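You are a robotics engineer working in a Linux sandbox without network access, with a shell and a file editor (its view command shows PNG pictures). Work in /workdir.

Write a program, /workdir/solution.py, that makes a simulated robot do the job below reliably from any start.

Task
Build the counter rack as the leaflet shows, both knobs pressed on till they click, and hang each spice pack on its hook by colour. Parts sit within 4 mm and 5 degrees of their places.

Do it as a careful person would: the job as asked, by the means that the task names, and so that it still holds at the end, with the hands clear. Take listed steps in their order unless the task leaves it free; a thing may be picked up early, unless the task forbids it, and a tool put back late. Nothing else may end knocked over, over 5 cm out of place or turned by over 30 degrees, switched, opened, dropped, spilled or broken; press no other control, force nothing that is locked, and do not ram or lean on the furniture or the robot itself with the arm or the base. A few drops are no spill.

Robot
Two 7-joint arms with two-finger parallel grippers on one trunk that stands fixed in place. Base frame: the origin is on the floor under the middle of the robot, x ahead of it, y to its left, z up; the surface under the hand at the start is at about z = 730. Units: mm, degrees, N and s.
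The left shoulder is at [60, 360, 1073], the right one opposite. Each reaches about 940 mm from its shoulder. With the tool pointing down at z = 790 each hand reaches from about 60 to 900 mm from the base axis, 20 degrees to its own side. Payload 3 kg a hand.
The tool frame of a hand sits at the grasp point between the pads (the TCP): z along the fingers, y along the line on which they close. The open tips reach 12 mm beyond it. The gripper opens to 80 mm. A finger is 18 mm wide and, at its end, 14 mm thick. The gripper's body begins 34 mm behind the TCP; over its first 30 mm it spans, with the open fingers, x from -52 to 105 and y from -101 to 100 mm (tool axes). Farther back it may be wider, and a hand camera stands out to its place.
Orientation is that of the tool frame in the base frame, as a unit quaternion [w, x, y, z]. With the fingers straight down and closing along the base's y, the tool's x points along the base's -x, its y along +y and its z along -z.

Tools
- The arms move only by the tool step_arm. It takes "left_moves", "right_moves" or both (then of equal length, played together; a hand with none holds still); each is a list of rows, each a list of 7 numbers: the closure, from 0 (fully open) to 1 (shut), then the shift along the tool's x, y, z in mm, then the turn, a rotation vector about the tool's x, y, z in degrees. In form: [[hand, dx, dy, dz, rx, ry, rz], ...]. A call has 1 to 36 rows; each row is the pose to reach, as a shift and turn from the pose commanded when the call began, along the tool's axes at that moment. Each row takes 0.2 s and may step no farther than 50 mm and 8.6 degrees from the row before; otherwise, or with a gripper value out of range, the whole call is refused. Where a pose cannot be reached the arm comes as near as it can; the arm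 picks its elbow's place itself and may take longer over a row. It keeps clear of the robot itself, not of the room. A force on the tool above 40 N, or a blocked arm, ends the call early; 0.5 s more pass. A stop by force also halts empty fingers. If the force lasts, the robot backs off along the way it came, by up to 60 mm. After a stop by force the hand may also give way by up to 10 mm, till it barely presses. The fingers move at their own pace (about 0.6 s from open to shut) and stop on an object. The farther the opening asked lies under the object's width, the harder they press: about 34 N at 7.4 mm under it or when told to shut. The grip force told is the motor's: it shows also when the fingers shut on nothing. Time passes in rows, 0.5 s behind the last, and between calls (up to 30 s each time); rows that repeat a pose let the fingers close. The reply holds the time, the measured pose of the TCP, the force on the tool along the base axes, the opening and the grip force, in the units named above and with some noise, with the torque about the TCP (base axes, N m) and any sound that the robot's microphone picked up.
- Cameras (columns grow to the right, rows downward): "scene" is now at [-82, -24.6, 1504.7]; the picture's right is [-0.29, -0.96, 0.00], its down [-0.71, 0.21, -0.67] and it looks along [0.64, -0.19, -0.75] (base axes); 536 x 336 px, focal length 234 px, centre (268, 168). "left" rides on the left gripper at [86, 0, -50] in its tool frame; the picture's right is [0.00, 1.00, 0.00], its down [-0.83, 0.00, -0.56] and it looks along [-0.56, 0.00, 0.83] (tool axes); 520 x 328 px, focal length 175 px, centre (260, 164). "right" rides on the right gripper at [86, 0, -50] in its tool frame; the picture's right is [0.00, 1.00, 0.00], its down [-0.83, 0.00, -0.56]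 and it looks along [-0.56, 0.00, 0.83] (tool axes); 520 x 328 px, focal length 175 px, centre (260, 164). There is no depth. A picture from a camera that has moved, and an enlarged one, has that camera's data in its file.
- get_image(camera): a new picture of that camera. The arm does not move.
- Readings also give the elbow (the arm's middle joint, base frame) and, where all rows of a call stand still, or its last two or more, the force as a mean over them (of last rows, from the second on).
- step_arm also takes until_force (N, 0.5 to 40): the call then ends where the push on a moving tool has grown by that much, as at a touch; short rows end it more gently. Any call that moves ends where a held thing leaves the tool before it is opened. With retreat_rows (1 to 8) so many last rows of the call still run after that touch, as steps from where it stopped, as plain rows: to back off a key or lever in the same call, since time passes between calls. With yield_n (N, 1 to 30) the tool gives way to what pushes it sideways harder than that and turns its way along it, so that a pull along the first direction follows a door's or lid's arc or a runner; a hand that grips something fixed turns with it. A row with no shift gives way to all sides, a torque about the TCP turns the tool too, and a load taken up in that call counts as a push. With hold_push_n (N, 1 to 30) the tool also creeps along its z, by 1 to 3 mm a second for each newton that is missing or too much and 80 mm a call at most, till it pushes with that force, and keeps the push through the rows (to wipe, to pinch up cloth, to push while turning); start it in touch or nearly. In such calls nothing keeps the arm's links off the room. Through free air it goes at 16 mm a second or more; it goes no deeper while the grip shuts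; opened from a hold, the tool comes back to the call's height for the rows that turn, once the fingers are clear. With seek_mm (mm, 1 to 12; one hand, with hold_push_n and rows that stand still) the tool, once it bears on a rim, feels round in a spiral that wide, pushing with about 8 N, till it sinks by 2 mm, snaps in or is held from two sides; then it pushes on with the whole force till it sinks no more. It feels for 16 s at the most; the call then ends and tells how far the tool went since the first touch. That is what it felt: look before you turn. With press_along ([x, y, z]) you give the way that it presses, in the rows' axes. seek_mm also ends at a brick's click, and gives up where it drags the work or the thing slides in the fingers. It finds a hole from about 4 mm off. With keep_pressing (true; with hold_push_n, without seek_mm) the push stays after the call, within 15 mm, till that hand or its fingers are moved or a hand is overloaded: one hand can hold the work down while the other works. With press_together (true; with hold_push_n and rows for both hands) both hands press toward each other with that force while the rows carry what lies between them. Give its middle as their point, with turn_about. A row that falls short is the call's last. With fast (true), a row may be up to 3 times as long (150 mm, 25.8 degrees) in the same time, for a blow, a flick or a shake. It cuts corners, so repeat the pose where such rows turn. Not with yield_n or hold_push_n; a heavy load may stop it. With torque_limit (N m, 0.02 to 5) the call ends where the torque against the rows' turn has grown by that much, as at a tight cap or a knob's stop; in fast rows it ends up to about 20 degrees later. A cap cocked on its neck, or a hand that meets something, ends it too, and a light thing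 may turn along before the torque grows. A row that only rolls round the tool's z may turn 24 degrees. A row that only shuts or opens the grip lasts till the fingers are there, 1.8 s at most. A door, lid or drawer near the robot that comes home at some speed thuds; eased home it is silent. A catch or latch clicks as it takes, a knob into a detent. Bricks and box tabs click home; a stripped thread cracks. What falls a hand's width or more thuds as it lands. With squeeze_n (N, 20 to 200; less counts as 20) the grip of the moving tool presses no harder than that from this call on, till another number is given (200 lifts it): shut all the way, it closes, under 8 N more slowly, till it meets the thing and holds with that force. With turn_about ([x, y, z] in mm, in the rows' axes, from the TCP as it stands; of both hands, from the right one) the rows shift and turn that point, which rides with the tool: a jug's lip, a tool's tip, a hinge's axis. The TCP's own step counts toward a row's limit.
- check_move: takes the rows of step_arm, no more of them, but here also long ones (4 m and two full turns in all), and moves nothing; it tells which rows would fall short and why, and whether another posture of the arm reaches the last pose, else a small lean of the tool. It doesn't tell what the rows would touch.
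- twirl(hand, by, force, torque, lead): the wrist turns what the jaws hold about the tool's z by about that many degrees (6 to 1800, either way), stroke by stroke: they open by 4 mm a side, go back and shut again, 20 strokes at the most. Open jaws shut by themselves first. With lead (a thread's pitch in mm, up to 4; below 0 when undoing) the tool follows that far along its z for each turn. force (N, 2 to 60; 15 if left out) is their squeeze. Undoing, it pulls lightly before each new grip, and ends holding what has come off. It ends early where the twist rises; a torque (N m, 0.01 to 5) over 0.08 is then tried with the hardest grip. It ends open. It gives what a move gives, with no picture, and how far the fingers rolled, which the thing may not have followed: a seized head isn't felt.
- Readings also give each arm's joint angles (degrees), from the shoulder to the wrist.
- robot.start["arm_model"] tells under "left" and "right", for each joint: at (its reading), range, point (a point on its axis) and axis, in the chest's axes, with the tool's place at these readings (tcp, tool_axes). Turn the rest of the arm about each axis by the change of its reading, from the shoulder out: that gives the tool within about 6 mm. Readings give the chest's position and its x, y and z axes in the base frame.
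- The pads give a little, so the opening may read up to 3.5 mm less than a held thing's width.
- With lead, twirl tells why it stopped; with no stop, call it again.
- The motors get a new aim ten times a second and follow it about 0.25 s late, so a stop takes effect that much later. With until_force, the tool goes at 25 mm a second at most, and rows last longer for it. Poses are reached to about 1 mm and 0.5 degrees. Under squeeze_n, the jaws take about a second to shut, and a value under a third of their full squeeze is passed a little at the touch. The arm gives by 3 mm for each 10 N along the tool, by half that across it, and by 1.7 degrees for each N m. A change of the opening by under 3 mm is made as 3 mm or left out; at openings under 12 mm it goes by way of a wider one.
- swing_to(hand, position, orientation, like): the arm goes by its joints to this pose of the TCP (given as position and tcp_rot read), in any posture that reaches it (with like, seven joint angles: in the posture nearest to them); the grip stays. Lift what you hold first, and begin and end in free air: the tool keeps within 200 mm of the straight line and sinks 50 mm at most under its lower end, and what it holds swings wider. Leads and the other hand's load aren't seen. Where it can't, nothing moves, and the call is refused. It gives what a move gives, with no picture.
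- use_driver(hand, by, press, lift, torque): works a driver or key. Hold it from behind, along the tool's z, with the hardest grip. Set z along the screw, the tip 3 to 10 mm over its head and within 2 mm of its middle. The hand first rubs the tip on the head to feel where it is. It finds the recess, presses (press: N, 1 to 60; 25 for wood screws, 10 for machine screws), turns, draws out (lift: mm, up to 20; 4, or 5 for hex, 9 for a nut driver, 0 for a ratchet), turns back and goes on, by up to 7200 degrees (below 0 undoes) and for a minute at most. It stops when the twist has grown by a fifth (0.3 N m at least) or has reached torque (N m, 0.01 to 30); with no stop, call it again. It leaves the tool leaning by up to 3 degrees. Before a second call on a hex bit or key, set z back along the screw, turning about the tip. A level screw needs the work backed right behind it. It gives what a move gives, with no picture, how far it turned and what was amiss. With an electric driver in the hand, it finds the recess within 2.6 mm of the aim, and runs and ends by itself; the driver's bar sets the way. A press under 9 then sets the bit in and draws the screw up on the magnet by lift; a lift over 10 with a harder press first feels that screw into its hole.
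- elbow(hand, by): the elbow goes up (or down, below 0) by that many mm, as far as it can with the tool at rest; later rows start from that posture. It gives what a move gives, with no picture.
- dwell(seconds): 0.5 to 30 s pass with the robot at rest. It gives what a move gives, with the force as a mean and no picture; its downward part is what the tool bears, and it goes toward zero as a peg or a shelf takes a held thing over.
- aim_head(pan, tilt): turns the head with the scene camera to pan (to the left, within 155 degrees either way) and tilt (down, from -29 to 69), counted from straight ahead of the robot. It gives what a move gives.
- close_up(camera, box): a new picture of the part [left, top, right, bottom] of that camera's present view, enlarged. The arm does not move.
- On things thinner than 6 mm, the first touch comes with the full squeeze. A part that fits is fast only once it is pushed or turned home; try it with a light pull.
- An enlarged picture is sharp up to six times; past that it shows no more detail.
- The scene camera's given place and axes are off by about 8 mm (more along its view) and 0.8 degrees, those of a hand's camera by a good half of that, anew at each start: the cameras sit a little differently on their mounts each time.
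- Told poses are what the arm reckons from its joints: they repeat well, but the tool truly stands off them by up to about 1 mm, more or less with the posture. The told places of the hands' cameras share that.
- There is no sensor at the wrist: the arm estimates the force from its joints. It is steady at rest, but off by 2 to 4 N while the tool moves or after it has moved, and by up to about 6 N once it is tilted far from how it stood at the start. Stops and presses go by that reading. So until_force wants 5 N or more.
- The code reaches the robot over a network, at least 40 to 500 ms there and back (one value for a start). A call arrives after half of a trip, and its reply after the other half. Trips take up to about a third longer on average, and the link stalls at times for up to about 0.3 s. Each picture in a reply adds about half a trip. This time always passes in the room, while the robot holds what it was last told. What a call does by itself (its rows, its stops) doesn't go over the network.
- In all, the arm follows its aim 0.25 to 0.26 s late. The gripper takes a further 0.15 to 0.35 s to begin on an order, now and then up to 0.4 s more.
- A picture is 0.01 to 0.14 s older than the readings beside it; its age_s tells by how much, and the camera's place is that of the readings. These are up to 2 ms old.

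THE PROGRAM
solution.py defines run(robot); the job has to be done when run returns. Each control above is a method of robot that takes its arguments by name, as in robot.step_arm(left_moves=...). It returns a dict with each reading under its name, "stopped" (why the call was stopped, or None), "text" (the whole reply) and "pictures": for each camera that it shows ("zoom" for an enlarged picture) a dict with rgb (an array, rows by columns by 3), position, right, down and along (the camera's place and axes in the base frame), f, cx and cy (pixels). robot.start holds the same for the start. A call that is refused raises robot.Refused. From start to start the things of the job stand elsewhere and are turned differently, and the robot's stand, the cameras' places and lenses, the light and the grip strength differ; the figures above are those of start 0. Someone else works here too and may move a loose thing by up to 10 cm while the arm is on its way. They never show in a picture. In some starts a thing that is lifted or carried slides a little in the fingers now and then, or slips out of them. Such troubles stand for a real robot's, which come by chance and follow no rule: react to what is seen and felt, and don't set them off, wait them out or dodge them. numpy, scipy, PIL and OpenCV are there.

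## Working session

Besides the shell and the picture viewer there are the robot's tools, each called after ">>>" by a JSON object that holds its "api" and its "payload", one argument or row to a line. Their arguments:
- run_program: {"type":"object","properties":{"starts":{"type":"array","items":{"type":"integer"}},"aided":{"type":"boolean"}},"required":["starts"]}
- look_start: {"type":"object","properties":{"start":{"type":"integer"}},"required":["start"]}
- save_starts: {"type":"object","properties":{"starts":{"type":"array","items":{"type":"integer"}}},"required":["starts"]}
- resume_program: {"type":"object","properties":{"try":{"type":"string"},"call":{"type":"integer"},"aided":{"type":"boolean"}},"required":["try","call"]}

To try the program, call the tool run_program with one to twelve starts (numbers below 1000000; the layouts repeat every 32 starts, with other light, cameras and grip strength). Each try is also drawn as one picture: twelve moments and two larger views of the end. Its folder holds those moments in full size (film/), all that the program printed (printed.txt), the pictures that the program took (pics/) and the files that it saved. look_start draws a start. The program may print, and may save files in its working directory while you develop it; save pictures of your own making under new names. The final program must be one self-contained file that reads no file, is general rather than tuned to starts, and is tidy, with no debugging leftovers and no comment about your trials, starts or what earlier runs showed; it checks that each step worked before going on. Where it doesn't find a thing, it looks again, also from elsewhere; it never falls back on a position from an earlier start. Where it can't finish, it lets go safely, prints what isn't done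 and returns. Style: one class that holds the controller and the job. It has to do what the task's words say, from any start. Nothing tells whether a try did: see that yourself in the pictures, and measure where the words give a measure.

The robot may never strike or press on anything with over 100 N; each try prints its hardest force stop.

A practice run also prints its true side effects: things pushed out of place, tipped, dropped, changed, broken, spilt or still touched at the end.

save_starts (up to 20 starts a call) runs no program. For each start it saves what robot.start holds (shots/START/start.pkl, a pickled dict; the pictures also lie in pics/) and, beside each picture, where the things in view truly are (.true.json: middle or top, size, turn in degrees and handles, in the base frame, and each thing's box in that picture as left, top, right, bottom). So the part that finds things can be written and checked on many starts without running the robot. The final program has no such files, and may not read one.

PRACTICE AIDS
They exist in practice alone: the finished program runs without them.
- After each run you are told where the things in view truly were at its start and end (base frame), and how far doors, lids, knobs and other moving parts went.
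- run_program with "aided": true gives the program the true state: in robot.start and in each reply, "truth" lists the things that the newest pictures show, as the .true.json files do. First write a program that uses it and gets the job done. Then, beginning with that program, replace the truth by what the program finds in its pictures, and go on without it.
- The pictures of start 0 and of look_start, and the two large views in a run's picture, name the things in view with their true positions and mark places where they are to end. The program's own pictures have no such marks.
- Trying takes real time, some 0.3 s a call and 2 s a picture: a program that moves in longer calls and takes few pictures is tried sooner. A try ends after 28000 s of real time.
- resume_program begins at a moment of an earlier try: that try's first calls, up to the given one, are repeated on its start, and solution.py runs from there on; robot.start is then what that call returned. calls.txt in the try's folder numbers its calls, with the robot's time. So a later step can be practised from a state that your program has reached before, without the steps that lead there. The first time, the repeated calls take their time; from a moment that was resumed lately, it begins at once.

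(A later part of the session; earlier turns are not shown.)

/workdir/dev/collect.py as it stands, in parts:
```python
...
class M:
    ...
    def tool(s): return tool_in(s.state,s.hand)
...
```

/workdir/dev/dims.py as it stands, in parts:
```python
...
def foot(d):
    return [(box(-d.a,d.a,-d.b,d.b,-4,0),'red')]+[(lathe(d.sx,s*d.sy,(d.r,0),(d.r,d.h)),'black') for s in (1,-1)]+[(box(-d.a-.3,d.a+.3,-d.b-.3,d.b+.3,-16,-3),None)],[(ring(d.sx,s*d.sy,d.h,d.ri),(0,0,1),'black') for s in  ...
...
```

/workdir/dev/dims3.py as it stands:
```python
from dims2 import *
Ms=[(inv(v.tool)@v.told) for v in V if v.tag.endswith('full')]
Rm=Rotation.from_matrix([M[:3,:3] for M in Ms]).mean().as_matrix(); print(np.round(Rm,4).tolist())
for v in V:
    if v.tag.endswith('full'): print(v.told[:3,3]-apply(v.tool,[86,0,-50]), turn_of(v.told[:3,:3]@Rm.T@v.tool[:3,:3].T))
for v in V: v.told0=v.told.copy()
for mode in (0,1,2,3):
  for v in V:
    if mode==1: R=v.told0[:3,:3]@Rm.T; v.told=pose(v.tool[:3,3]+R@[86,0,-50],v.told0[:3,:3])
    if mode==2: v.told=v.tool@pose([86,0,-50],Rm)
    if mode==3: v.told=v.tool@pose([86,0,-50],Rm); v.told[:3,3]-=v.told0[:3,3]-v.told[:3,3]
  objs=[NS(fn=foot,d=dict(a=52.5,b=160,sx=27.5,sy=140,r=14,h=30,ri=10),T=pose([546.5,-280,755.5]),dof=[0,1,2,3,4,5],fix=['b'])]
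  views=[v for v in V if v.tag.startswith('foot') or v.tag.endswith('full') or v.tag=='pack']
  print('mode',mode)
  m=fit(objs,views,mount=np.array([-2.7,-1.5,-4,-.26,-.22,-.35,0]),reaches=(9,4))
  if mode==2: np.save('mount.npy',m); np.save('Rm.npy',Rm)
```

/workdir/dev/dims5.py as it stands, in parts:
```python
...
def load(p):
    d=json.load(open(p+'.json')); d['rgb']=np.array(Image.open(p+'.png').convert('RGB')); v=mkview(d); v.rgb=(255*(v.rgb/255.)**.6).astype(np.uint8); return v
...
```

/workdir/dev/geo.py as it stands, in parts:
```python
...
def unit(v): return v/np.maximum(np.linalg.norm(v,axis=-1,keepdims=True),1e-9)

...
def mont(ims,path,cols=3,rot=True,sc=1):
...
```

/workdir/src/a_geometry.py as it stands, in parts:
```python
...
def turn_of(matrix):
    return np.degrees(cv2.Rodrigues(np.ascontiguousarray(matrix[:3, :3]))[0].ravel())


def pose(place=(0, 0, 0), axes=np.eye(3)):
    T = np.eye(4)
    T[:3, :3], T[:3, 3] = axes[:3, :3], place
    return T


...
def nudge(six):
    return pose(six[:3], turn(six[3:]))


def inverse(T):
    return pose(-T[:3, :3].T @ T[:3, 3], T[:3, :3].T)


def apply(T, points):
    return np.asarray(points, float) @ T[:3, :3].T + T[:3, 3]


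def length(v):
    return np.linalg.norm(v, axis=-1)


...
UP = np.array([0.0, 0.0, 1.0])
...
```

View /tmp/a.png

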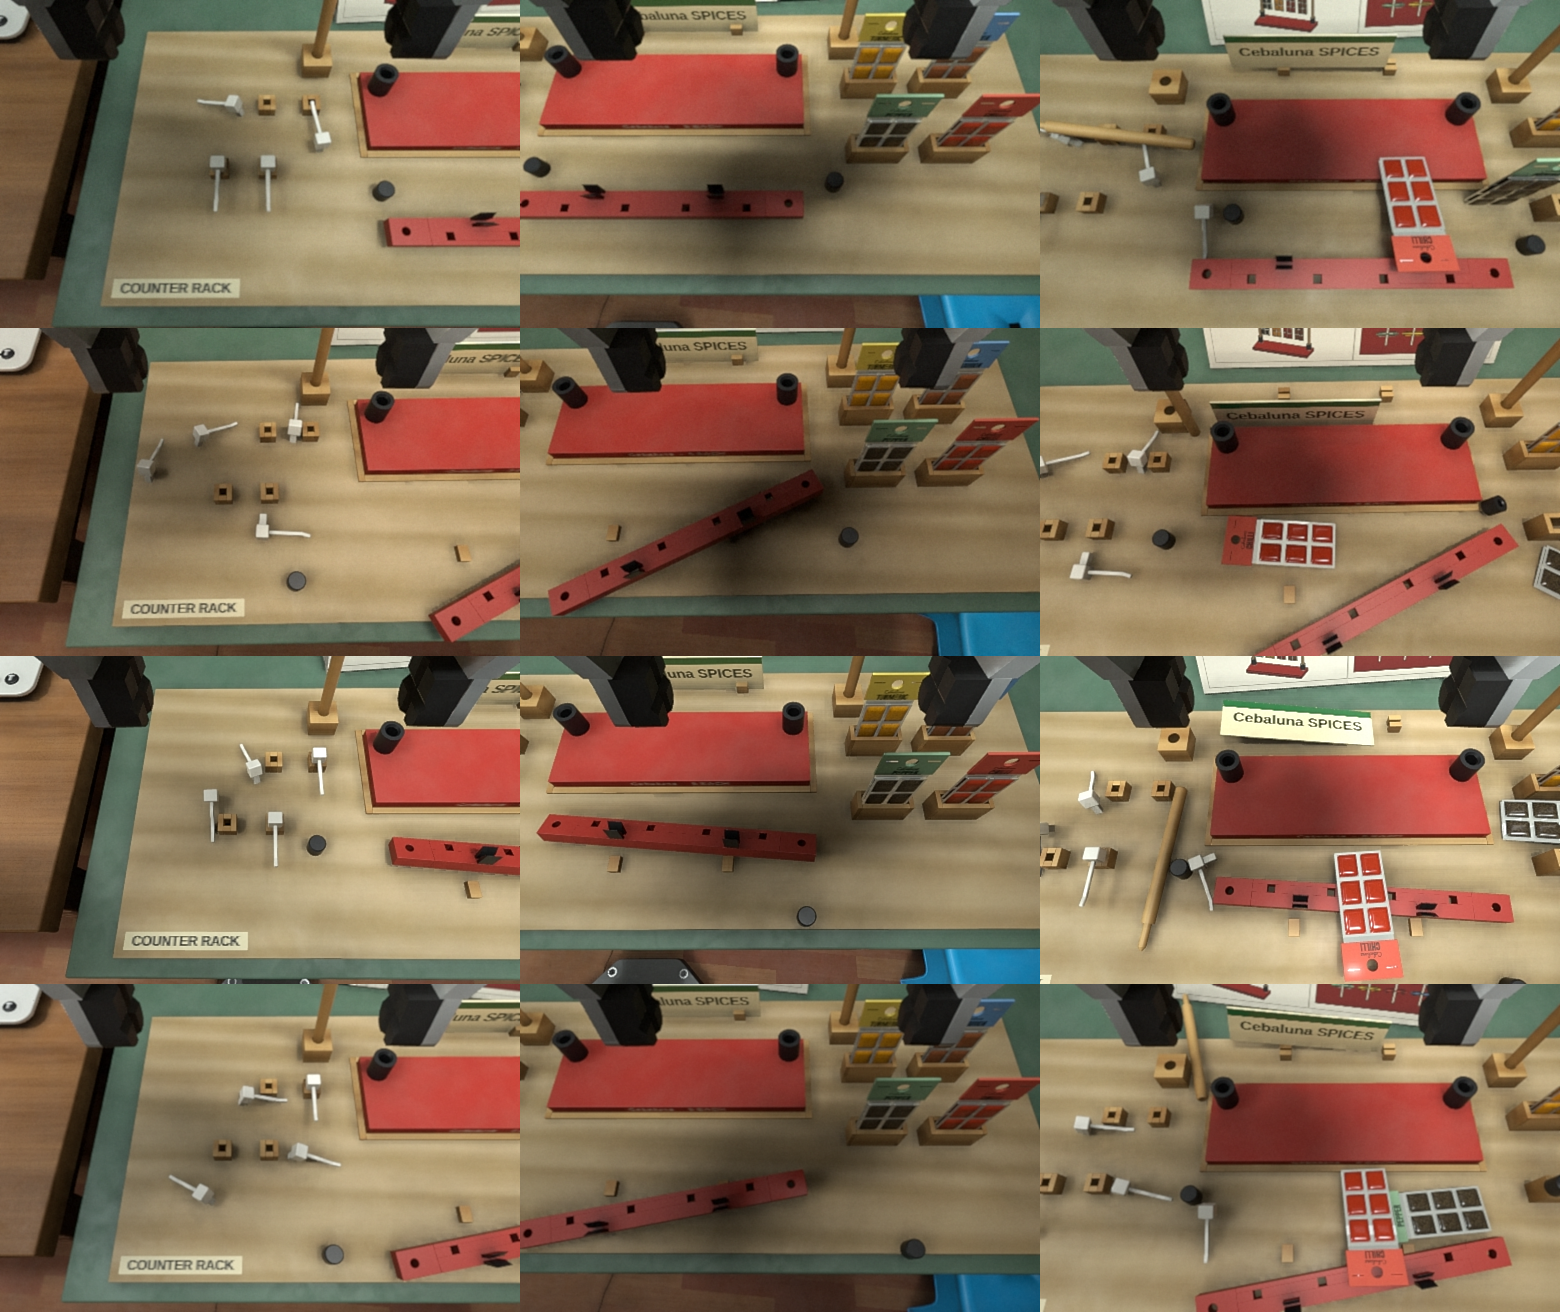

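```bash
cd /workdir && cat > dev/v2.py <<'E'
import pickle,sys
sys.path.insert(0,'dev')
from geo import *
ims=[]
D=pickle.load(open(f'data/c3.pkl','rb'))
ims=[np.asarray(d['pic']['rgb']) for d in D if d['tag'] in('held','pre')]
ims=ims[:9]+ims[12:15]+ims[18:]
ims+=[np.asarray(d['pic']['rgb']) for d in D if d['tag'] in('cal',)][:1]
mont(ims,'/tmp/a.png',4,sc=0.8)
E
python dev/v2.py; cat dev/dims5.py; python -c "
import cv2,scipy,numpy,sys;print(cv2.__version__,scipy.__version__,numpy.__version__,sys.version)"
```

```text
from dims2 import *
import json
from PIL import Image
def load(p):
    d=json.load(open(p+'.json')); d['rgb']=np.array(Image.open(p+'.png').convert('RGB')); v=mkview(d); v.rgb=(255*(v.rgb/255.)**.6).astype(np.uint8); return v
P='/workdir/runs/003_start0/pics/'
def hand(w):
    B=[box(-9,9,0,14,-7,12),box(-10,10,5,21,-16,-7),box(-11,11,10,27,-36,-16)]
    B=[b*[1,s,1]+[0,s*w/2,0] for b in B for s in (1,-1)]+[box(-19,19,-101,101,-64,-34),box(-32,32,-104,104,-104,-64),box(-53,-25,-20,20,-90,-42),box(70,106,-22,22,-85,-47),box(20,80,-10,10,-100,-60),box(-55,55,-55,55,-290,-100)]
    return shape([(b,'x') for b in B])
ims=[]
D=np.diag([-1.,1,-1])
for f,R,w in (('035_zoom',D,80),('040_zoom',Rz(90)@D,0)):
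    v=load(P+f); ims.append(draw(v,[outline(hand(w),inv(v.told)@pose([400,-400,1048],R),v,3)]))
Rm=np.load('Rm.npy'); m=np.load('mount.npy')
B=[box(-5,5,-7,7,0,12)+[107.5,s*70,0] for s in (1,-1)]+[box(-12,12,-4,4,0,8)+[-152.5,s*64,0] for s in (1,-1)]+[box(-59,59,-166.5,166.5,0,3)]+[box(-10.5,10.5,-10.5,10.5,0,16)+[x,y,0] for x,y in ((7.5,225),(7.5,280),(-77.5,280),(-77.5,335))]+[box(-5,5,-25,25,0,88)+[-87.5,-240,0]]
M=shape([(b,'x') for b in B],[(sq(-87.5,-240,36,7,26),(0,0,1),'x')])
for k in (5,19,42+7*4+3,42+35+2):
    v=V[k]; v.f*=1+m[6]/100; cam=v.tool@pose([86,0,-50],Rm)@nudge(m); ims.append(draw(v,[outline(M,inv(cam)@pose([546.2,-279.7,740.2]),v,3)]))
v=load('/workdir/shots/10/pics/000_right'); im=draw(v,[outline(M,inv(v.told)@pose([647.5,-330,740]),v,3)]); ims.append(cv2.resize(im[80:162,240:370],None,fx=4,fy=4))
v=load('/workdir/runs/002_start0/pics/005_zoom')
src=np.float32([[957-804,786-504],[1455-804,746-504],[1455-804,909-504],[966-804,951-504]])/1.5
H=cv2.getPerspectiveTransform(src,np.float32([[20,0],[980,0],[980,315],[20,315]])); w=cv2.warpPerspective(v.rgb,H,(1040,328))
for x in (22.5,-5,-32.5,36.5): w[int(round((52.5-x)*3)),::4]=(0,255,255)
for y in (-100,100): w[::4,int(500+3*y)]=(0,255,255)
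ims+=[w[::-1,519::-1],w[::-1,:519:-1]]
mont(ims,'/tmp/a.png')
4.12.0 1.16.1 2.3.5 3.13.15 (main, Aug  5 2026, 12:25:43) [GCC 15.3.0]
```

View /tmp/a.png

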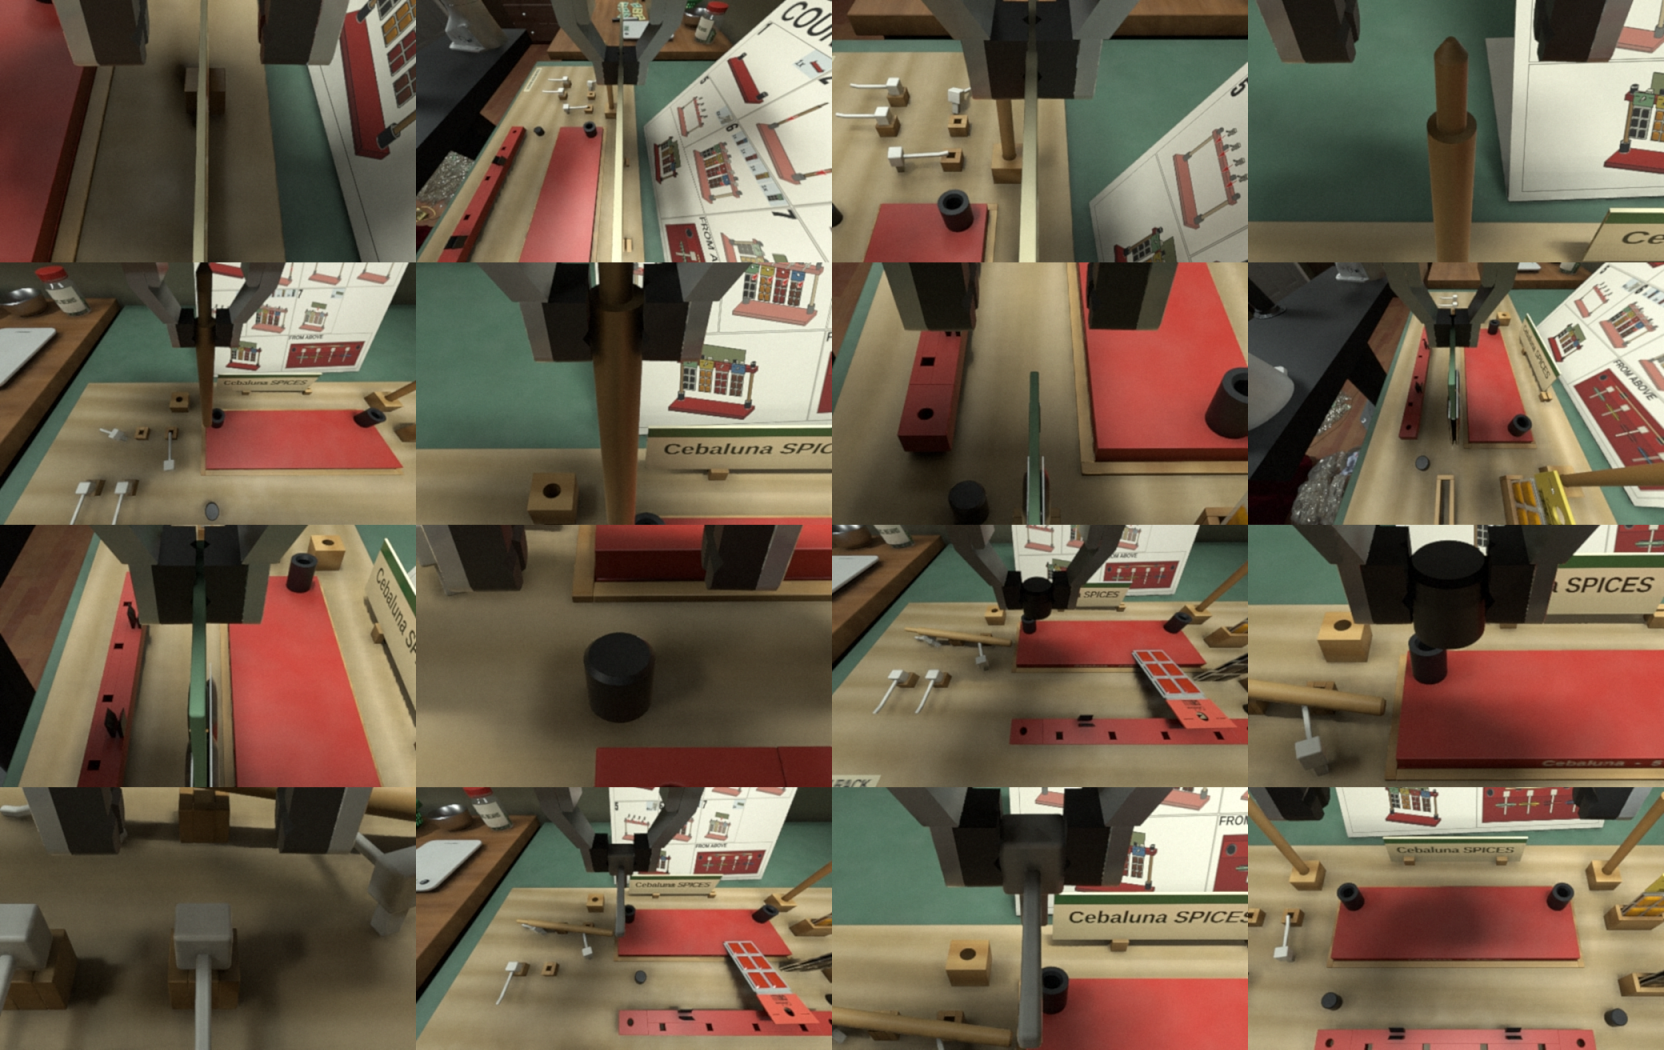

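```bash
cd /workdir && cat > src/b_shapes.py <<'E'
# ---------------------------------------------------------------- solid models

def box(xs, ys, zs):
    return np.array(list(product(xs, ys, zs)), float)


def block(depth, width, bottom, top, x=0, y=0):
    return box((x - depth / 2, x + depth / 2), (y - width / 2, y + width / 2), (bottom, top))


def ring(radius, z, x=0, y=0, corners=28):
    a = (np.arange(corners) + 0.5) * 2 * np.pi / corners
    return np.c_[x + radius * np.cos(a), y + radius * np.sin(a), np.full(corners, float(z))]


def lathe(*profile, x=0, y=0):
    return np.vstack([ring(radius, z, x, y) for radius, z in profile])


def rounded(points, radius):
    ways = box(*[(-1, 0, 1)] * 3)
    return (points[:, None] + radius * unit(ways)).reshape(-1, 3)


def solid(paint, points):
    """A convex piece of one colour: its planes, its edges with the two planes at each, and surface points."""
    hull = ConvexHull(points)
    planes, face = np.unique(hull.equations.round(4) + 0.0, axis=0, return_inverse=True)
    face = face.ravel()
    triangle, corner = np.nonzero(face[:, None] < face[hull.neighbors])
    ends = hull.simplices[triangle[:, None], (corner[:, None] + [1, 2]) % 3]
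    corners = points[hull.vertices]
    middle = (corners.min(0) + corners.max(0)) / 2
    return Bag(paint=paint, planes=planes, corners=corners, middle=middle, radius=length(corners - middle).max(),
               triangles=points[hull.simplices], edges=points[ends],
               faces=planes[np.c_[face[triangle], face[hull.neighbors[triangle, corner]]]])


def skin(piece, spacing=4):
    """Points all over the surface of a convex piece."""
    points = [piece.corners]
    for a, b, c in piece.triangles:
        steps = np.linspace(0, 1, int(length([b - a, c - a, c - b]).max() / spacing) + 2)
        s, t, _ = box(steps, steps, [0]).T
        points.append((a + np.outer(s, b - a) + np.outer(t, c - a))[s + t < 1.001])
    points = np.vstack(points)
    return points[np.unique(np.round(points / spacing), axis=0, return_index=True)[1]]


def spread_over(points, count):
    """The indices of so many points that lie far from each other."""
    chosen, distance = [], length(points - points.mean(0))
    for _ in range(count):
        chosen.append(distance.argmax())
        distance = np.minimum(distance, length(points - points[chosen[-1]]))
    return chosen


def shape(pieces, holes=()):
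    """A model made of convex pieces (paint, points) and of the rims of holes (points, outward normal)."""
    solids = [solid(*piece) for piece in pieces]
    edges, faces = [s.edges for s in solids], [s.faces for s in solids]
    sharp = [(s.faces[:, 0, :3] * s.faces[:, 1, :3]).sum(1) < 0.5 for s in solids]
    for rim, normal in holes:
        edges.append(np.stack([rim, np.roll(rim, 1, 0)], 1))
        faces.append(np.tile(np.r_[normal, -rim[0] @ normal], (len(rim), 2, 1)))
        sharp.append(np.ones(len(rim), bool))
    skins = [skin(s) for s in solids]
    cloud = np.vstack(skins)
    paints = np.repeat([s.paint for s in solids], [len(s) for s in skins])
    marks = spread_over(cloud, 44)
    corners = np.vstack([s.corners for s in solids])
    middle = (corners.min(0) + corners.max(0)) / 2
    return Bag(solids=solids, edges=np.vstack(edges), faces=np.vstack(faces), sharp=np.concatenate(sharp),
               cloud=cloud, marks=cloud[marks], paints=paints[marks], corners=corners, middle=middle,
               radius=length(corners - middle).max())


# ---------------------------------------------------------------- the kit

SIDES = (1, -1)
HOOK_HOLES = (96, 32, -32, -96)
PACK_COLOURS = ('green', 'yellow', 'red', 'blue')
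PACK_HOLDERS = list(product((-87.5, 2.5), (-240, -328)))

FOOT = shape([('red', block(105, 320, 0, 16))]
             + [('black', lathe((14, 16), (14, 46), x=27.5, y=140 * s)) for s in SIDES])

HOLDERS = shape([('wood', block(118, 333, 0, 3))]
                + [('wood', block(36, 36, 0, 26, 72.5, 215 * s)) for s in SIDES]
                + [('wood', block(24, 8, 0, 8, -153, 65 * s)) for s in SIDES]
                + [('wood', block(10, 14, 0, 12, 107.5, 70 * s)) for s in SIDES]
                + [('wood', block(24, 62, 0, 36, x, y)) for x, y in PACK_HOLDERS]
                + [('wood', block(21, 21, 0, 16, x, y))
                   for x, y in ((7.5, 225), (7.5, 280), (-77.5, 280), (-77.5, 335))])

POST = shape([('wood', lathe((7, 0), (7, 160))), ('wood', lathe((4, 160), (4, 183), (1.4, 187)))])

RAIL = shape([('red', block(28, 312, -16, 0))]
             + [('black', np.array([(9 + leaf * x, 64 * s + y, z) for y in (-8, 8)
                                    for x, z in ((1.7, 0), (5, 0), (1.7, 10), (6.3, 18.3))]))
                for s, leaf in product(SIDES, SIDES)],
             [(ring(4.65, z, 0, 140 * s), way * UP) for s in SIDES for z, way in ((0, 1), (-16, -1))]
             + [(ring(6.22, 0, -5, y, corners=4), UP) for y in HOOK_HOLES])

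KNOB = shape([('black', lathe((10, 0), (10, 17.8), (8.8, 19)))], [(ring(4.4, 0), -UP)])

HOOK = shape([('white', rounded(block(11.6, 13.6, 1.2, 13.8), 1.2)),
              ('white', rounded(block(6.4, 6.4, -13.2, 2), 0.8)),
              ('white', rounded(box((-45.5, -4), (-1, 1), (6.2, 8.2)), 1)),
              ('white', rounded(np.r_[box([-45], (-1, 1), (6.2, 8.2)), box([-54.3], (-1, 1), (8.7, 10.7))], 1))])

SIGN = shape([('cream', block(2, 200, 0, 45)), ('green', block(2, 200, 45, 55))])


def pack_shape(colour):
    holes = [(ring(5.9, 1.2 * s, 112.5)[:, ::-1], np.array([s, 0, 0])) for s in SIDES]
    return shape([(colour, block(2.4, 56, 91, 125)), ('film', block(10, 50, 0, 89))], holes)


def hand_boxes(opening):
    """The lower and upper corners of boxes round the hand, in the tool's frame; the first six are the fingers."""
    fingers = [[(-x, s * (opening / 2 + inner), top), (x, s * (opening / 2 + outer), tip)] for s in SIDES
               for x, inner, outer, top, tip in ((9, 0, 14, -7, 12), (10, 5, 21, -16, -7), (11, 10, 27, -36, -16))]
    palm = [[(-19, -101, -64), (19, 101, -34)], [(-32, -104, -104), (32, 104, -64)]]
    plug = [(-53, -20, -90), (-25, 20, -42)]
    camera = [[(70, -22, -85), (106, 22, -47)], [(20, -10, -100), (80, 10, -60)]]
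    wrist = [[(-55, -55, -190), (55, 55, -100)], [(-90, -90, -330), (90, 90, -190)]]
    return np.sort(np.array(fingers + palm + [plug] + wrist + camera, float), axis=1)


E
grep -n "hook\|HOOK" dev/dims2.py dev/dims3.py dev/dims4.py | head -20
cat > dev/v2.py <<'E'
import pickle,sys
sys.path.insert(0,'dev')
from geo import *
ims=[]
for s,tags in ((7,['C chilli','C card','C post knob','B pepper']),(5,['C pepper','C post knob','A display hook 1','A display hook 2']),(6,['C pepper','C chilli','B card','B hook rail'])):
    D=pickle.load(open(f'data/c{s}.pkl','rb'))
    for tag in tags:
        ims.append(np.asarray([d for d in D if d['tag'].startswith(tag)][-1]['pic']['rgb']))
mont(ims,'/tmp/a.png',4,sc=0.8)
E
python dev/v2.py
```

```text
dev/dims2.py:10:def hook(d):
dev/dims2.py:27:  objs=[NS(fn=hook,d=dict(hk),T=pose([555,-55,755]),dof=[0,1,2,3,4,5]),NS(fn=block,d=dict(a=10,b=10,h=15),T=pose([555,-55,740]),dof=[0,1]),
dev/dims2.py:28:     NS(fn=hook,d=dict(hk),T=pose([556,0,753],Rz(54)@Ry(5))@pose([24,0,-1.5]),dof=[0,1,2,3,4,5]),NS(fn=block,d=dict(a=10,b=10,h=15),T=pose([555,0,740]),dof=[0,1]),
dev/dims2.py:29:     NS(fn=hook,d=dict(hk),T=pose([445,26,745],Rz(103)@Ry(-22))@pose([24,0,-1.5]),dof=[0,1,2,3,4,5]),
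dev/dims2.py:32:  views=[v for v in V if v.tag=='hook']
dev/dims4.py:7:def hook(d):
dev/dims4.py:14:    objs=[NS(fn=hook,d=dict(hk),T=T,dof=[0,1,2,3,4,5],fix=list(hk)),NS(fn=block,d=dict(a=10.5,b=10.5,h=16),T=pose([554,-55,740]),dof=[0,1]),NS(fn=block,d=dict(a=10.5,b=10.5,h=16),T=pose([554,0,740]),dof=[0,1])]
dev/dims4.py:15:    views=[v for v in V if v.tag=='hook']Traceback (most recent call last):
  File "/workdir/dev/v2.py", line 8, in <module>
    ims.append(np.asarray([d for d in D if d['tag'].startswith(tag)][-1]['pic']['rgb']))
                          ~~~~~~~~~~~~~~~~~~~~~~~~~~~~~~~~~~~~~~~~~~^^^^
IndexError: list index out of range
```

View /tmp/a.png

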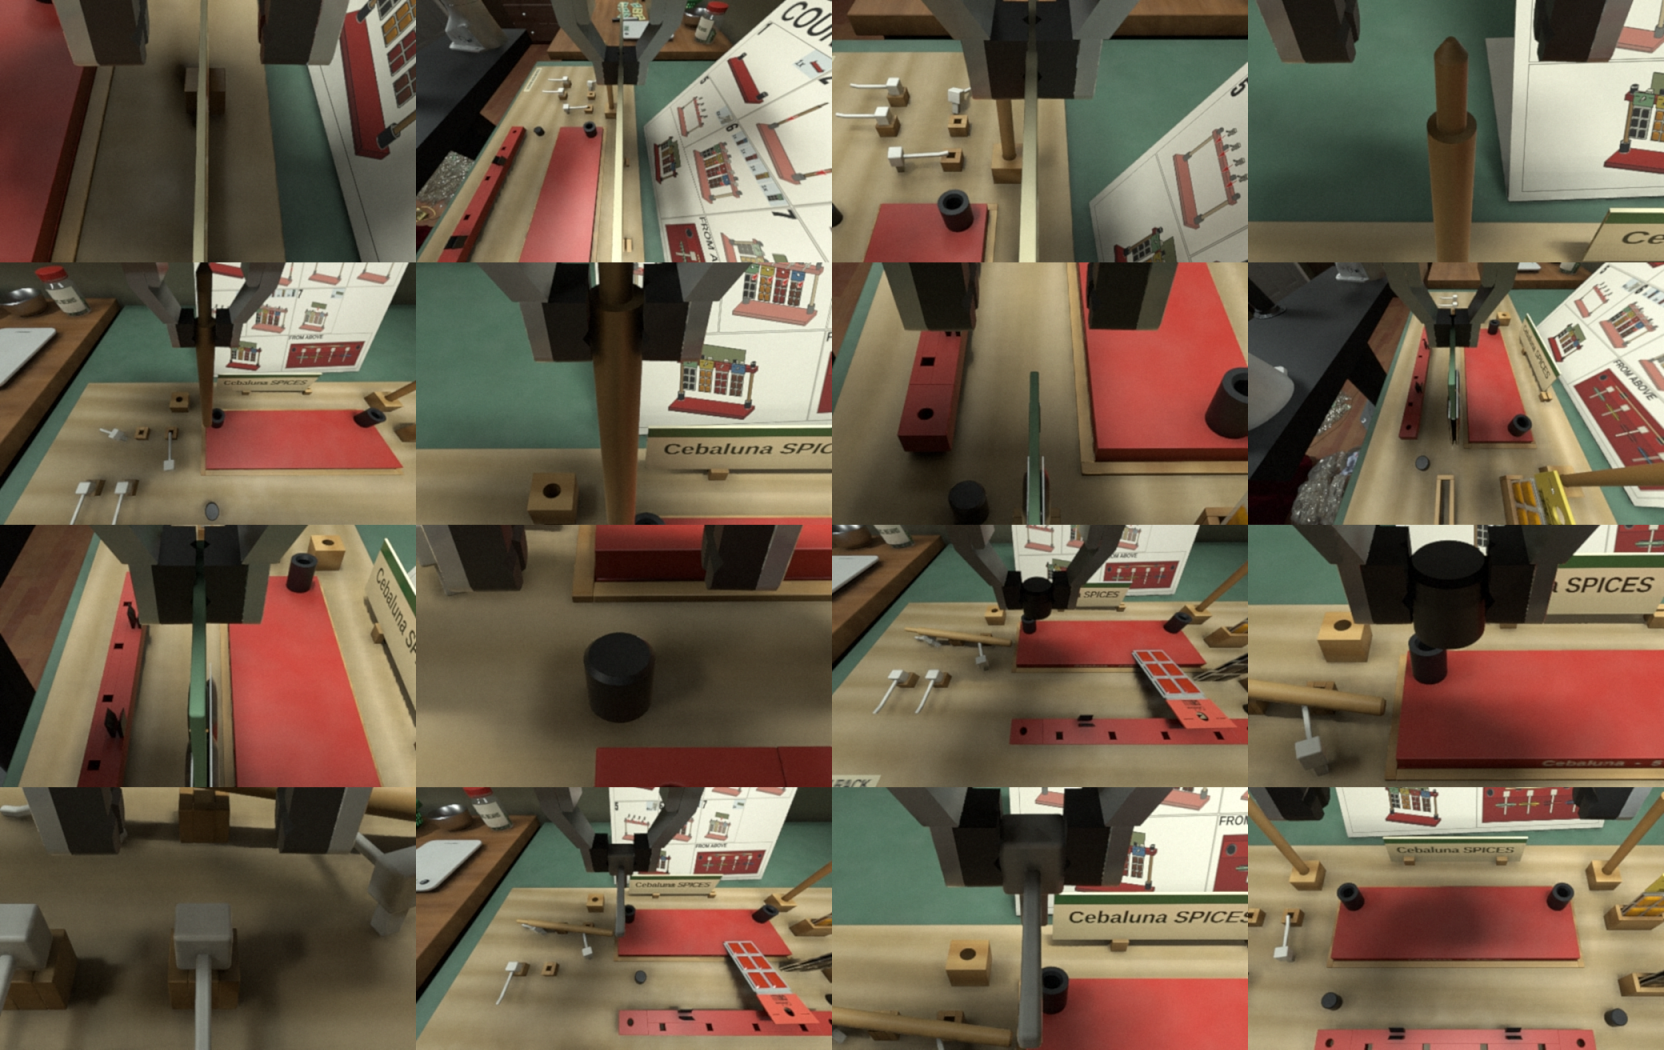

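```bash
cd /workdir && sed -i 's/ims.append(np.asarray(\[d for d in D if d\[.tag.\].startswith(tag)\]\[-1\]\[.pic.\]\[.rgb.\]))/ims+=[np.asarray(d["pic"]["rgb"]) for d in D if d["tag"].startswith(tag)][-1:]/' dev/v2.py && python dev/v2.py; sed -n 1,13p dev/dims4.py
```

```text
from dims2 import *
Rm=np.load('Rm.npy')
for v in V: v.told=v.tool@pose([86,0,-50],Rm)
def bar(a,b,r,e):
    a,b=np.array(a,float),np.array(b,float); d=unit(b-a); u=np.array([0,1.,0]); w=np.cross(d,u)
    return rounded([p+(r-e)*(i*u+j*w) for p in (a,b-e*d) for i in (-1,1) for j in (-1,1)],e)
def hook(d):
    return [(rounded(box(-d.a+d.e,d.a-d.e,-d.b+d.e,d.b-d.e,d.e,d.h-d.e),d.e),'w'),(rounded(box(d.px-d.p+d.pe,d.px+d.p-d.pe,-d.p2+d.pe,d.p2-d.pe,-d.pl+d.pe,1),d.pe),'w'),
      (bar((-5,0,d.rz),(-d.l1,0,d.rz1),d.r,d.re),'w'),(bar((-d.l1,0,d.rz1),(-d.l2,0,d.rz2),d.r,d.re),'w')],[]
hk=dict(a=7,b=8,h=15,e=1.2,p=4,p2=4,px=0,pe=.8,pl=14,rz=7,rz1=7,rz2=9.5,l1=45,l2=54.5,r=2,re=1.2)
m=np.load('mount.npy')
ims=[]
for T,ks in [(pose([554,-55,756]),(13,)),(pose([570,19.6,754.3],Rz(54)@Ry(-5)),(7,13)),(pose([441,49,754.5],Rz(103)@Ry(-22)),(8,20,26))]:
```

View /tmp/a.png

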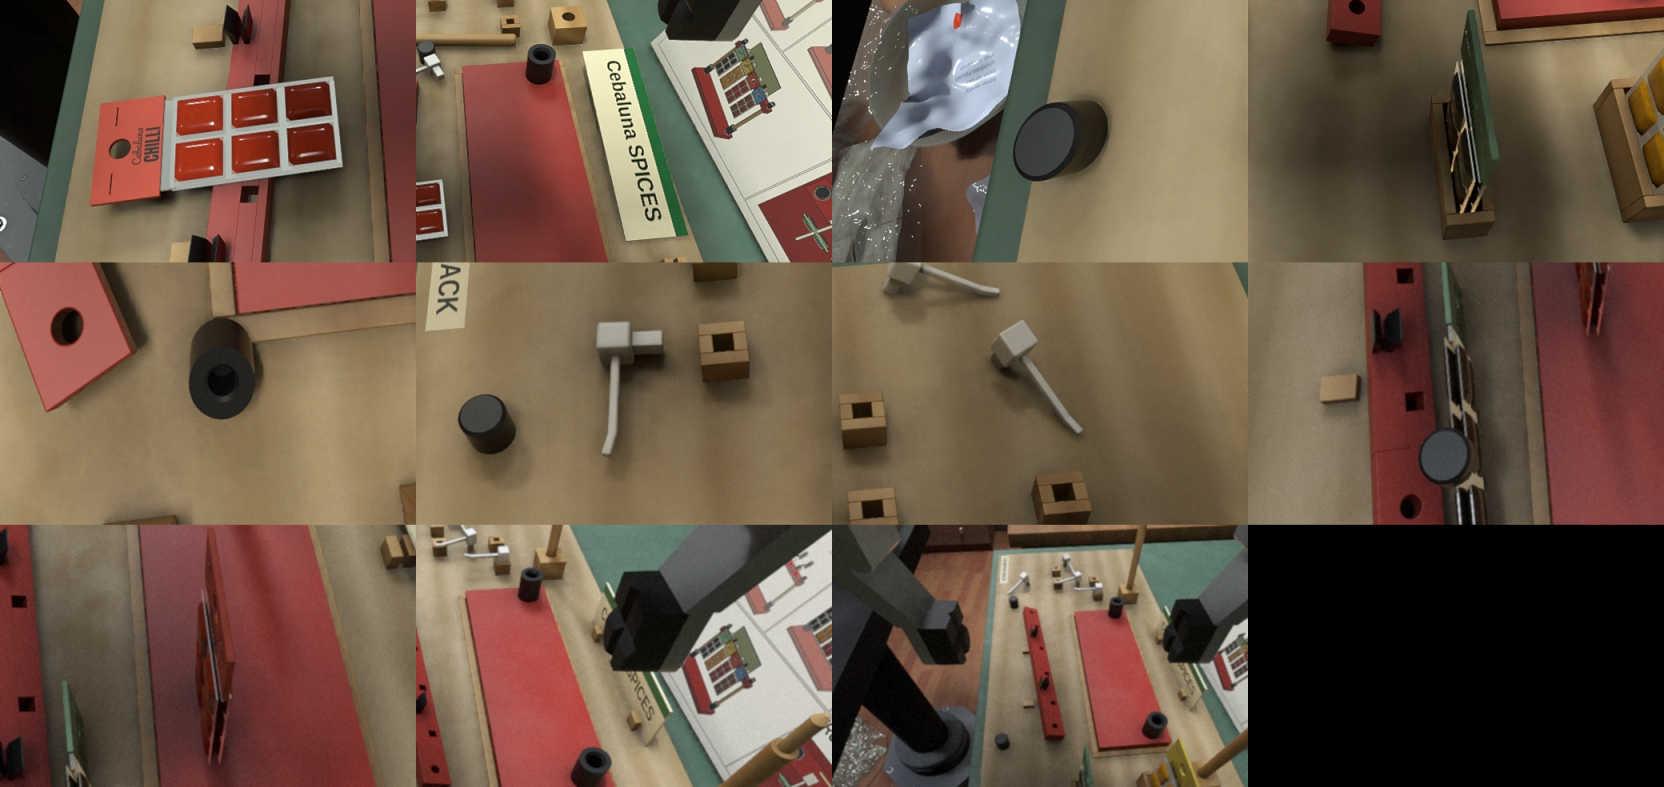

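```bash
cd /workdir && python - <<'E'
s=open('src/b_shapes.py').read()
s=s.replace("""    return shape([(colour, block(2.4, 56, 91, 125)), ('film', block(10, 50, 0, 89))], holes)""","""    blisters = np.r_[block(5.2, 52, 0, 91), block(10, 42, 5, 86)]
    return shape([(colour, block(2.4, 56, 91, 125)), ('film', blisters)], holes)""")
open('src/b_shapes.py','w').write(s)
E
cat > src/c_edges.py <<'E'
# ---------------------------------------------------------------- fitting models to edges

def body(model, place):
    return Bag(shape=model, pose=place)


def hulls_of(bodies):
    """The convex pieces of these bodies as planes in the base frame."""
    return [Bag(planes=s.planes @ inverse(b.pose), middle=apply(b.pose, s.middle), radius=s.radius)
            for b in bodies for s in b.shape.solids]


def view_of(picture, place, cover=()):
    """A picture with its camera's pose and the bodies of the robot that may hide things in it."""
    image = cv2.GaussianBlur(np.float32(picture['rgb']), (0, 0), 0.9)
    return Bag(image=image, pose=place, f=picture['f'], centre=np.array([picture['cx'], picture['cy']]) - 0.5,
               size=np.array(image.shape[1::-1]), cover=list(cover), edges=None)


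def project(view, points):
    """Pixels and depths of points given in the base frame."""
    seen = (points - view.pose[:3, 3]) @ view.pose[:3, :3]
    return seen[..., :2] / np.maximum(seen[..., 2:], 1) * view.f + view.centre, seen[..., 2]


def rays(view, pixels):
    return np.c_[(pixels - view.centre) / view.f, np.ones(len(pixels))] @ view.pose[:3, :3].T


def hidden(points, eye, hulls):
    """Which of the points have one of the hulls between them and the eye."""
    covered = np.zeros(len(points), bool)
    if not hulls:
        return covered
    middles = np.array([h.middle for h in hulls]) - eye
    along = unit(points - eye) @ middles.T
    near = length(middles) ** 2 - along ** 2 < np.array([h.radius for h in hulls]) ** 2
    for k in np.flatnonzero(near.any(0)):
        normals, levels = hulls[k].planes[:, :3], hulls[k].planes[:, 3] + 0.15
        outside = points[near[:, k]] @ normals.T + levels
        slope = normals @ eye + levels - outside
        crossing = -outside / np.where(np.abs(slope) < 1e-9, 1e-9, slope)
        enters = np.where(slope <= -1e-9, crossing, 0).max(1, initial=0)
        covered[near[:, k]] |= enters < np.where(slope > -1e-9, crossing, 1).min(1, initial=1)
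    return covered


def outline(thing, view, hulls=(), spacing=5):
    """Points along the edges of a body that the view should show, with their pixels and normals."""
    model, eye = thing.shape, view.pose[:3, 3]
    local_eye = apply(inverse(thing.pose), eye)
    facing = model.faces @ np.r_[local_eye, 1] / length(local_eye - model.edges[:, :1])
    rim = (facing[:, 0] > 0) != (facing[:, 1] > 0)
    shown = rim | model.sharp & (facing.min(1) > 0.15)
    ends, rim = apply(thing.pose, model.edges[shown]), rim[shown]
    lengths = length(ends[:, 1] - ends[:, 0])
    run = np.r_[0, lengths.cumsum()]
    step = max(spacing * length(local_eye - model.middle) / view.f, run[-1] / 400)
    marks = np.arange(step / 2, run[-1], min(step, run[-1] / 40))
    k = np.searchsorted(run, marks) - 1
    ways = (ends[k, 1] - ends[k, 0]) / lengths[k, None]
    points = ends[k, 0] + ways * (marks - run[k])[:, None]
    pixels, depths = project(view, points)
    normals = unit(project(view, points + 0.1 * ways)[0] - pixels)[:, ::-1] * [-1, 1]
    good = (depths > 15) & (pixels > 4).all(1) & (pixels < view.size - 5).all(1)
    good[good] = ~hidden(points[good], eye, [*hulls, *hulls_of([thing, *view.cover])])
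    return Bag(points=apply(inverse(thing.pose), points[good]), pixels=pixels[good], normals=normals[good],
               trust=np.where(rim[k][good], 1, 0.4), share=good.mean())


def snap(view, pixels, normals, reach):
    """How far along its normal each pixel lies from the likeliest edge, and how clear that edge is."""
    steps = np.arange(-reach - 2, reach + 3)
    line = pixels[:, None] + steps[:, None] * normals[:, None]
    aside = 1.5 * normals[:, None, ::-1] * [-1, 1]
    left, middle, right = (cv2.remap(view.image, np.float32(line + k * aside), None, cv2.INTER_LINEAR,
                                     borderMode=cv2.BORDER_REPLICATE) for k in (-1, 0, 1))
    profile = (left + middle + right) / 3
    rise = length(profile[:, 2:] - profile[:, :-2])
    before, at, after = rise[:, :-2], rise[:, 1:-1], rise[:, 2:]
    peak = (at >= before) & (at > after) & (at > length(right - left)[:, 2:-2])
    clear = peak * (at / np.sqrt(profile.mean(2)[:, 2:-2] + 10) - 0.45).clip(0)
    best = np.arange(len(pixels)), (clear ** 0.4 * np.exp(-(steps[2:-2] / reach) ** 2)).argmax(1)
    fine = 0.5 * (before - after)[best] / np.minimum((before - 2 * at + after)[best], -1e-6)
    return steps[2:-2][best[1]] + fine.clip(-1, 1), clear[best].clip(0, 1.2) / 1.2


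def freedom(items, doubt, frame=None):
    """Lets bodies or views move together: by `doubt` (mm, degrees), in the given frame or each in its own."""
    return Bag(items=items, doubt=np.repeat(doubt, 6 // len(doubt)), frame=frame, moved=np.eye(4))


def loose(thing, doubt):
    return freedom([thing], doubt, thing.pose @ pose(thing.shape.middle))


def fit(views, things, freedoms, others=(), reaches=(8, 5, 4, 3, 2)):
    """Moves what the freedoms allow till the outlines of the things lie on the edges in the views."""
    stiffness = np.concatenate([free.doubt for free in freedoms]) ** -2.0
    total = np.zeros(len(stiffness))
    for count, reach in enumerate(reaches):
        if count % 2 == 0:
            hulls = hulls_of([*others, *things] if len(things) > 1 else others)
            lines = [(view, thing, outline(thing, view, hulls)) for view, thing in product(views, things)]
        rows = [equations(*line, freedoms, reach) for line in lines if len(line[2].points)]
        if not rows:
            return
        J, offsets, weights = (np.concatenate(column) for column in zip(*rows))
        step = np.zeros(len(total))
        for scale in (1, 0.5, 0.3):
            weighted = J.T * weights / (1 + ((offsets - J @ step) / (0.4 + scale * reach)) ** 2) ** 2
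            step = np.linalg.solve(weighted @ J + np.diag(stiffness), weighted @ offsets - stiffness * total)
        total += step
        for free, six in zip(freedoms, step.reshape(-1, 6)):
            free.moved = free.moved @ nudge(six)
            for item in free.items:
                frame = item.pose if free.frame is None else free.frame
                item.pose = frame @ nudge(six) @ np.linalg.solve(frame, item.pose)


def equations(view, thing, line, freedoms, reach):
    """How each outline point moves across its edge with each freedom, how far it has to go, and its weight."""
    points = apply(thing.pose, line.points)
    pixels, depths = project(view, points)
    offsets, clear = snap(view, pixels, line.normals, reach)
    scale = view.f / depths.clip(15)
    pull = np.c_[line.normals, -((pixels - view.centre) * line.normals).sum(1) / view.f]
    pull = pull @ view.pose[:3, :3].T * scale[:, None]
    J = np.zeros((len(points), len(freedoms), 6))
    for (k, free), (item, sign) in product(enumerate(freedoms), ((thing, 1), (view, -1))):
        if any(item is member for member in free.items):
            frame = item.pose if free.frame is None else free.frame
            lever = np.radians(np.cross(points - frame[:3, 3], pull))
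            J[:, k] += sign * np.c_[pull @ frame[:3, :3], lever @ frame[:3, :3]]
    return J.reshape(len(points), -1), offsets, clear * line.trust / (1 + (0.25 * scale) ** 2)


def direction(dx, dy):
    return np.round(np.arctan2(dy, dx) * 12 / np.pi).astype(int) % 12


def distances(masks):
    """For each mask, how many pixels away it is, with a border that stands for all outside the picture."""
    maps = [cv2.distanceTransform(np.uint8(~mask), cv2.DIST_L2, 3) for mask in masks]
    return np.pad(np.minimum(maps, 255).round().astype(np.uint8), ((0, 0), (1, 1), (1, 1)), constant_values=255)


def edge_maps(view):
    """The distance to the nearest edge, for each of twelve directions."""
    if view.edges is None:
        gain = 25 / np.sqrt(view.image.mean(2, keepdims=True) + 10)
        dx, dy = (cv2.Sobel(view.image, cv2.CV_32F, *order) * gain for order in ((1, 0), (0, 1)))
        edge = cv2.Canny(np.int16(dx), np.int16(dy), 45, 85, L2gradient=True) > 0
        twice = np.arctan2(2 * (dx * dy).sum(2), (dx ** 2 - dy ** 2).sum(2))
        way = direction(np.cos(twice / 2), np.sin(twice / 2))
        view.edges = distances([edge & ((way - k + 1) % 12 < 3) for k in range(12)])
    return view.edges


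def support(thing, views, others=()):
    """The share of a body's outline that lies on edges in the views."""
    hulls, found, expected = hulls_of(others), 0, 0.05
    for view in views:
        line = outline(thing, view, hulls, spacing=3)
        if len(line.points):
            column, row = line.pixels.round().astype(int).T + 1
            allowed = 1 + 0.3 * view.f / project(view, apply(thing.pose, line.points))[1]
            hits = edge_maps(view)[direction(*line.normals.T), row, column] <= allowed
            found += line.share * np.average(hits, weights=line.trust)
            expected += line.share
    return found / expected


E
cat > dev/off.py <<'E'
import glob,pickle,time,sys,os
os.environ.setdefault('OPENBLAS_NUM_THREADS','1')
for _f in sorted(glob.glob('/workdir/src/*.py')): exec(compile(open(_f).read(),_f,'exec'))
np.set_printoptions(precision=2,suppress=True,linewidth=170)
MOUNT0=pose([86,0,-50],np.array([[0,-.8285,-.56],[1,0,0],[0,-.56,.8285]]))
from functools import lru_cache
@lru_cache(None)
def hs(w): return Bag(solids=[solid('x',box(*b.T)) for b in hand_boxes(w)[:8]])
def mk(d,mount=MOUNT0):
    v=view_of(d['pic'],d['tool']@mount,[body(hs(round(d['w'])),d['tool'])]); v.tag=d['tag']; v.tool=d['tool']; v.d=d; return v
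def draw(view,things,others=(),gam=0.7):
    im=np.uint8(255*(view.image.clip(0,255)/255)**gam)
    for k,t in enumerate(things):
        o=outline(t,view,hulls_of([*others,*things]),2)
        for p in o.pixels: x,y=np.round(p).astype(int); im[y,x]=[(0,255,255),(255,0,255),(0,255,0),(0,0,255)][k%4]
    return im
def mont(ims,path='/tmp/a.png',cols=3,rot=True,sc=1):
    from PIL import Image
    ims=[i[::-1,::-1] if rot else i for i in ims]
    h=max(i.shape[0] for i in ims);w=max(i.shape[1] for i in ims)
    M=np.zeros((h*((len(ims)+cols-1)//cols),w*cols,3),np.uint8)
    for k,i in enumerate(ims): M[k//cols*h:k//cols*h+i.shape[0],k%cols*w:k%cols*w+i.shape[1]]=i if i.ndim==3 else i[...,None]
    if sc!=1: M=cv2.resize(M,None,fx=sc,fy=sc,interpolation=cv2.INTER_AREA if sc<1 else cv2.INTER_CUBIC)
    Image.fromarray(M).save(path)
def load(s):
    D=pickle.load(open(f'/workdir/data/c{s}.pkl','rb')); O=D[0]['O']
    V=[mk(d) for d in D if d['tag']=='cal']; foot=body(FOOT,pose(O+[2,-2,1]))
    m=freedom(V,(4,0.6))
    fit(V,[foot],[m,freedom([foot],(20,20,20,.1,.1,3))]+[freedom([v],(.5,.05)) for v in V],reaches=(14,12,8,5,4,3,2,2))
    return D,O,foot,MOUNT0@m.moved,V
STARTS=(3,5,6,7,8,12,15)
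E
cat > dev/t1.py <<'E'
exec(open('/workdir/dev/off.py').read())
for s in STARTS:
    t=time.time(); D,O,foot,M,V=load(s); m=inverse(MOUNT0)@M
    print(s,len(V),foot.pose[:3,3]-O,turn_of(foot.pose),'mount',M[:3,3]-MOUNT0[:3,3],turn_of(m),np.array([support(foot,[v]) for v in V]),round(time.time()-t,1))
    print('   slack',np.array([length(apply(v.pose@inverse(v.tool@M),O)-O) for v in V]))
mont([draw(v,[foot,body(HOLDERS,foot.pose)]) for v in V[:6]])
E
python dev/t1.py
```

```text
3 7 [-0.14 -0.63  1.34] [-0.1   0.04 -0.23] mount [-2.9  -0.75  2.22] [-0.12 -0.1   0.24] [0.93 0.94 0.92 0.93 0.91 0.93 0.93] 0.5
   slack [0.77 0.38 0.55 0.55 0.55 0.65 0.93]
5 7 [-0.27 -0.42 -0.19] [-0.07  0.07  0.21] mount [ 7.34  0.28 -5.77] [-0.09  0.13  0.63] [0.94 0.92 0.94 0.93 0.93 0.92 0.92] 0.4
   slack [0.83 0.47 0.45 0.49 0.71 0.42 0.48]
6 7 [-0.11 -0.45  0.53] [-0.07  0.03  0.  ] mount [-0.54  1.26 -3.74] [-0.31  0.25  0.23] [0.93 0.93 0.94 0.92 0.9  0.91 0.93] 0.4
   slack [0.42 0.68 0.44 0.27 0.97 0.18 0.26]
7 6 [-0.64 -1.45  0.98] [-0.04  0.02  0.01] mount [-1.1   5.63 -3.41] [ 0.19  0.04 -0.07] [0.94 0.94 0.94 0.93 0.93 0.93] 0.3
   slack [0.28 0.61 0.38 1.03 0.41 0.27]
8 7 [-0.18 -0.32  0.56] [-0.06  0.06 -0.3 ] mount [ 2.5  -3.04 -1.6 ] [-0.33 -0.12  0.06] [0.94 0.94 0.93 0.93 0.92 0.92 0.93] 0.4
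   slack [0.66 0.25 0.26 0.54 0.37 0.59 0.59]
12 6 [-0.16  0.12  1.64] [-0.01  0.01 -0.14] mount [ 4.41  0.65 -4.85] [-0.11  0.05  0.2 ] [0.93 0.93 0.93 0.92 0.92 0.93] 0.4
   slack [0.51 0.76 0.48 0.41 0.55 0.69]
15 6 [-0.25 -0.37  1.69] [ 0.01 -0.   -0.05] mount [-4.17  2.24  4.37] [-0.31  0.02 -0.2 ] [0.94 0.94 0.94 0.94 0.92 0.95] 0.3
   slack [1.   0.27 0.41 0.32 0.68 0.4 ]
```

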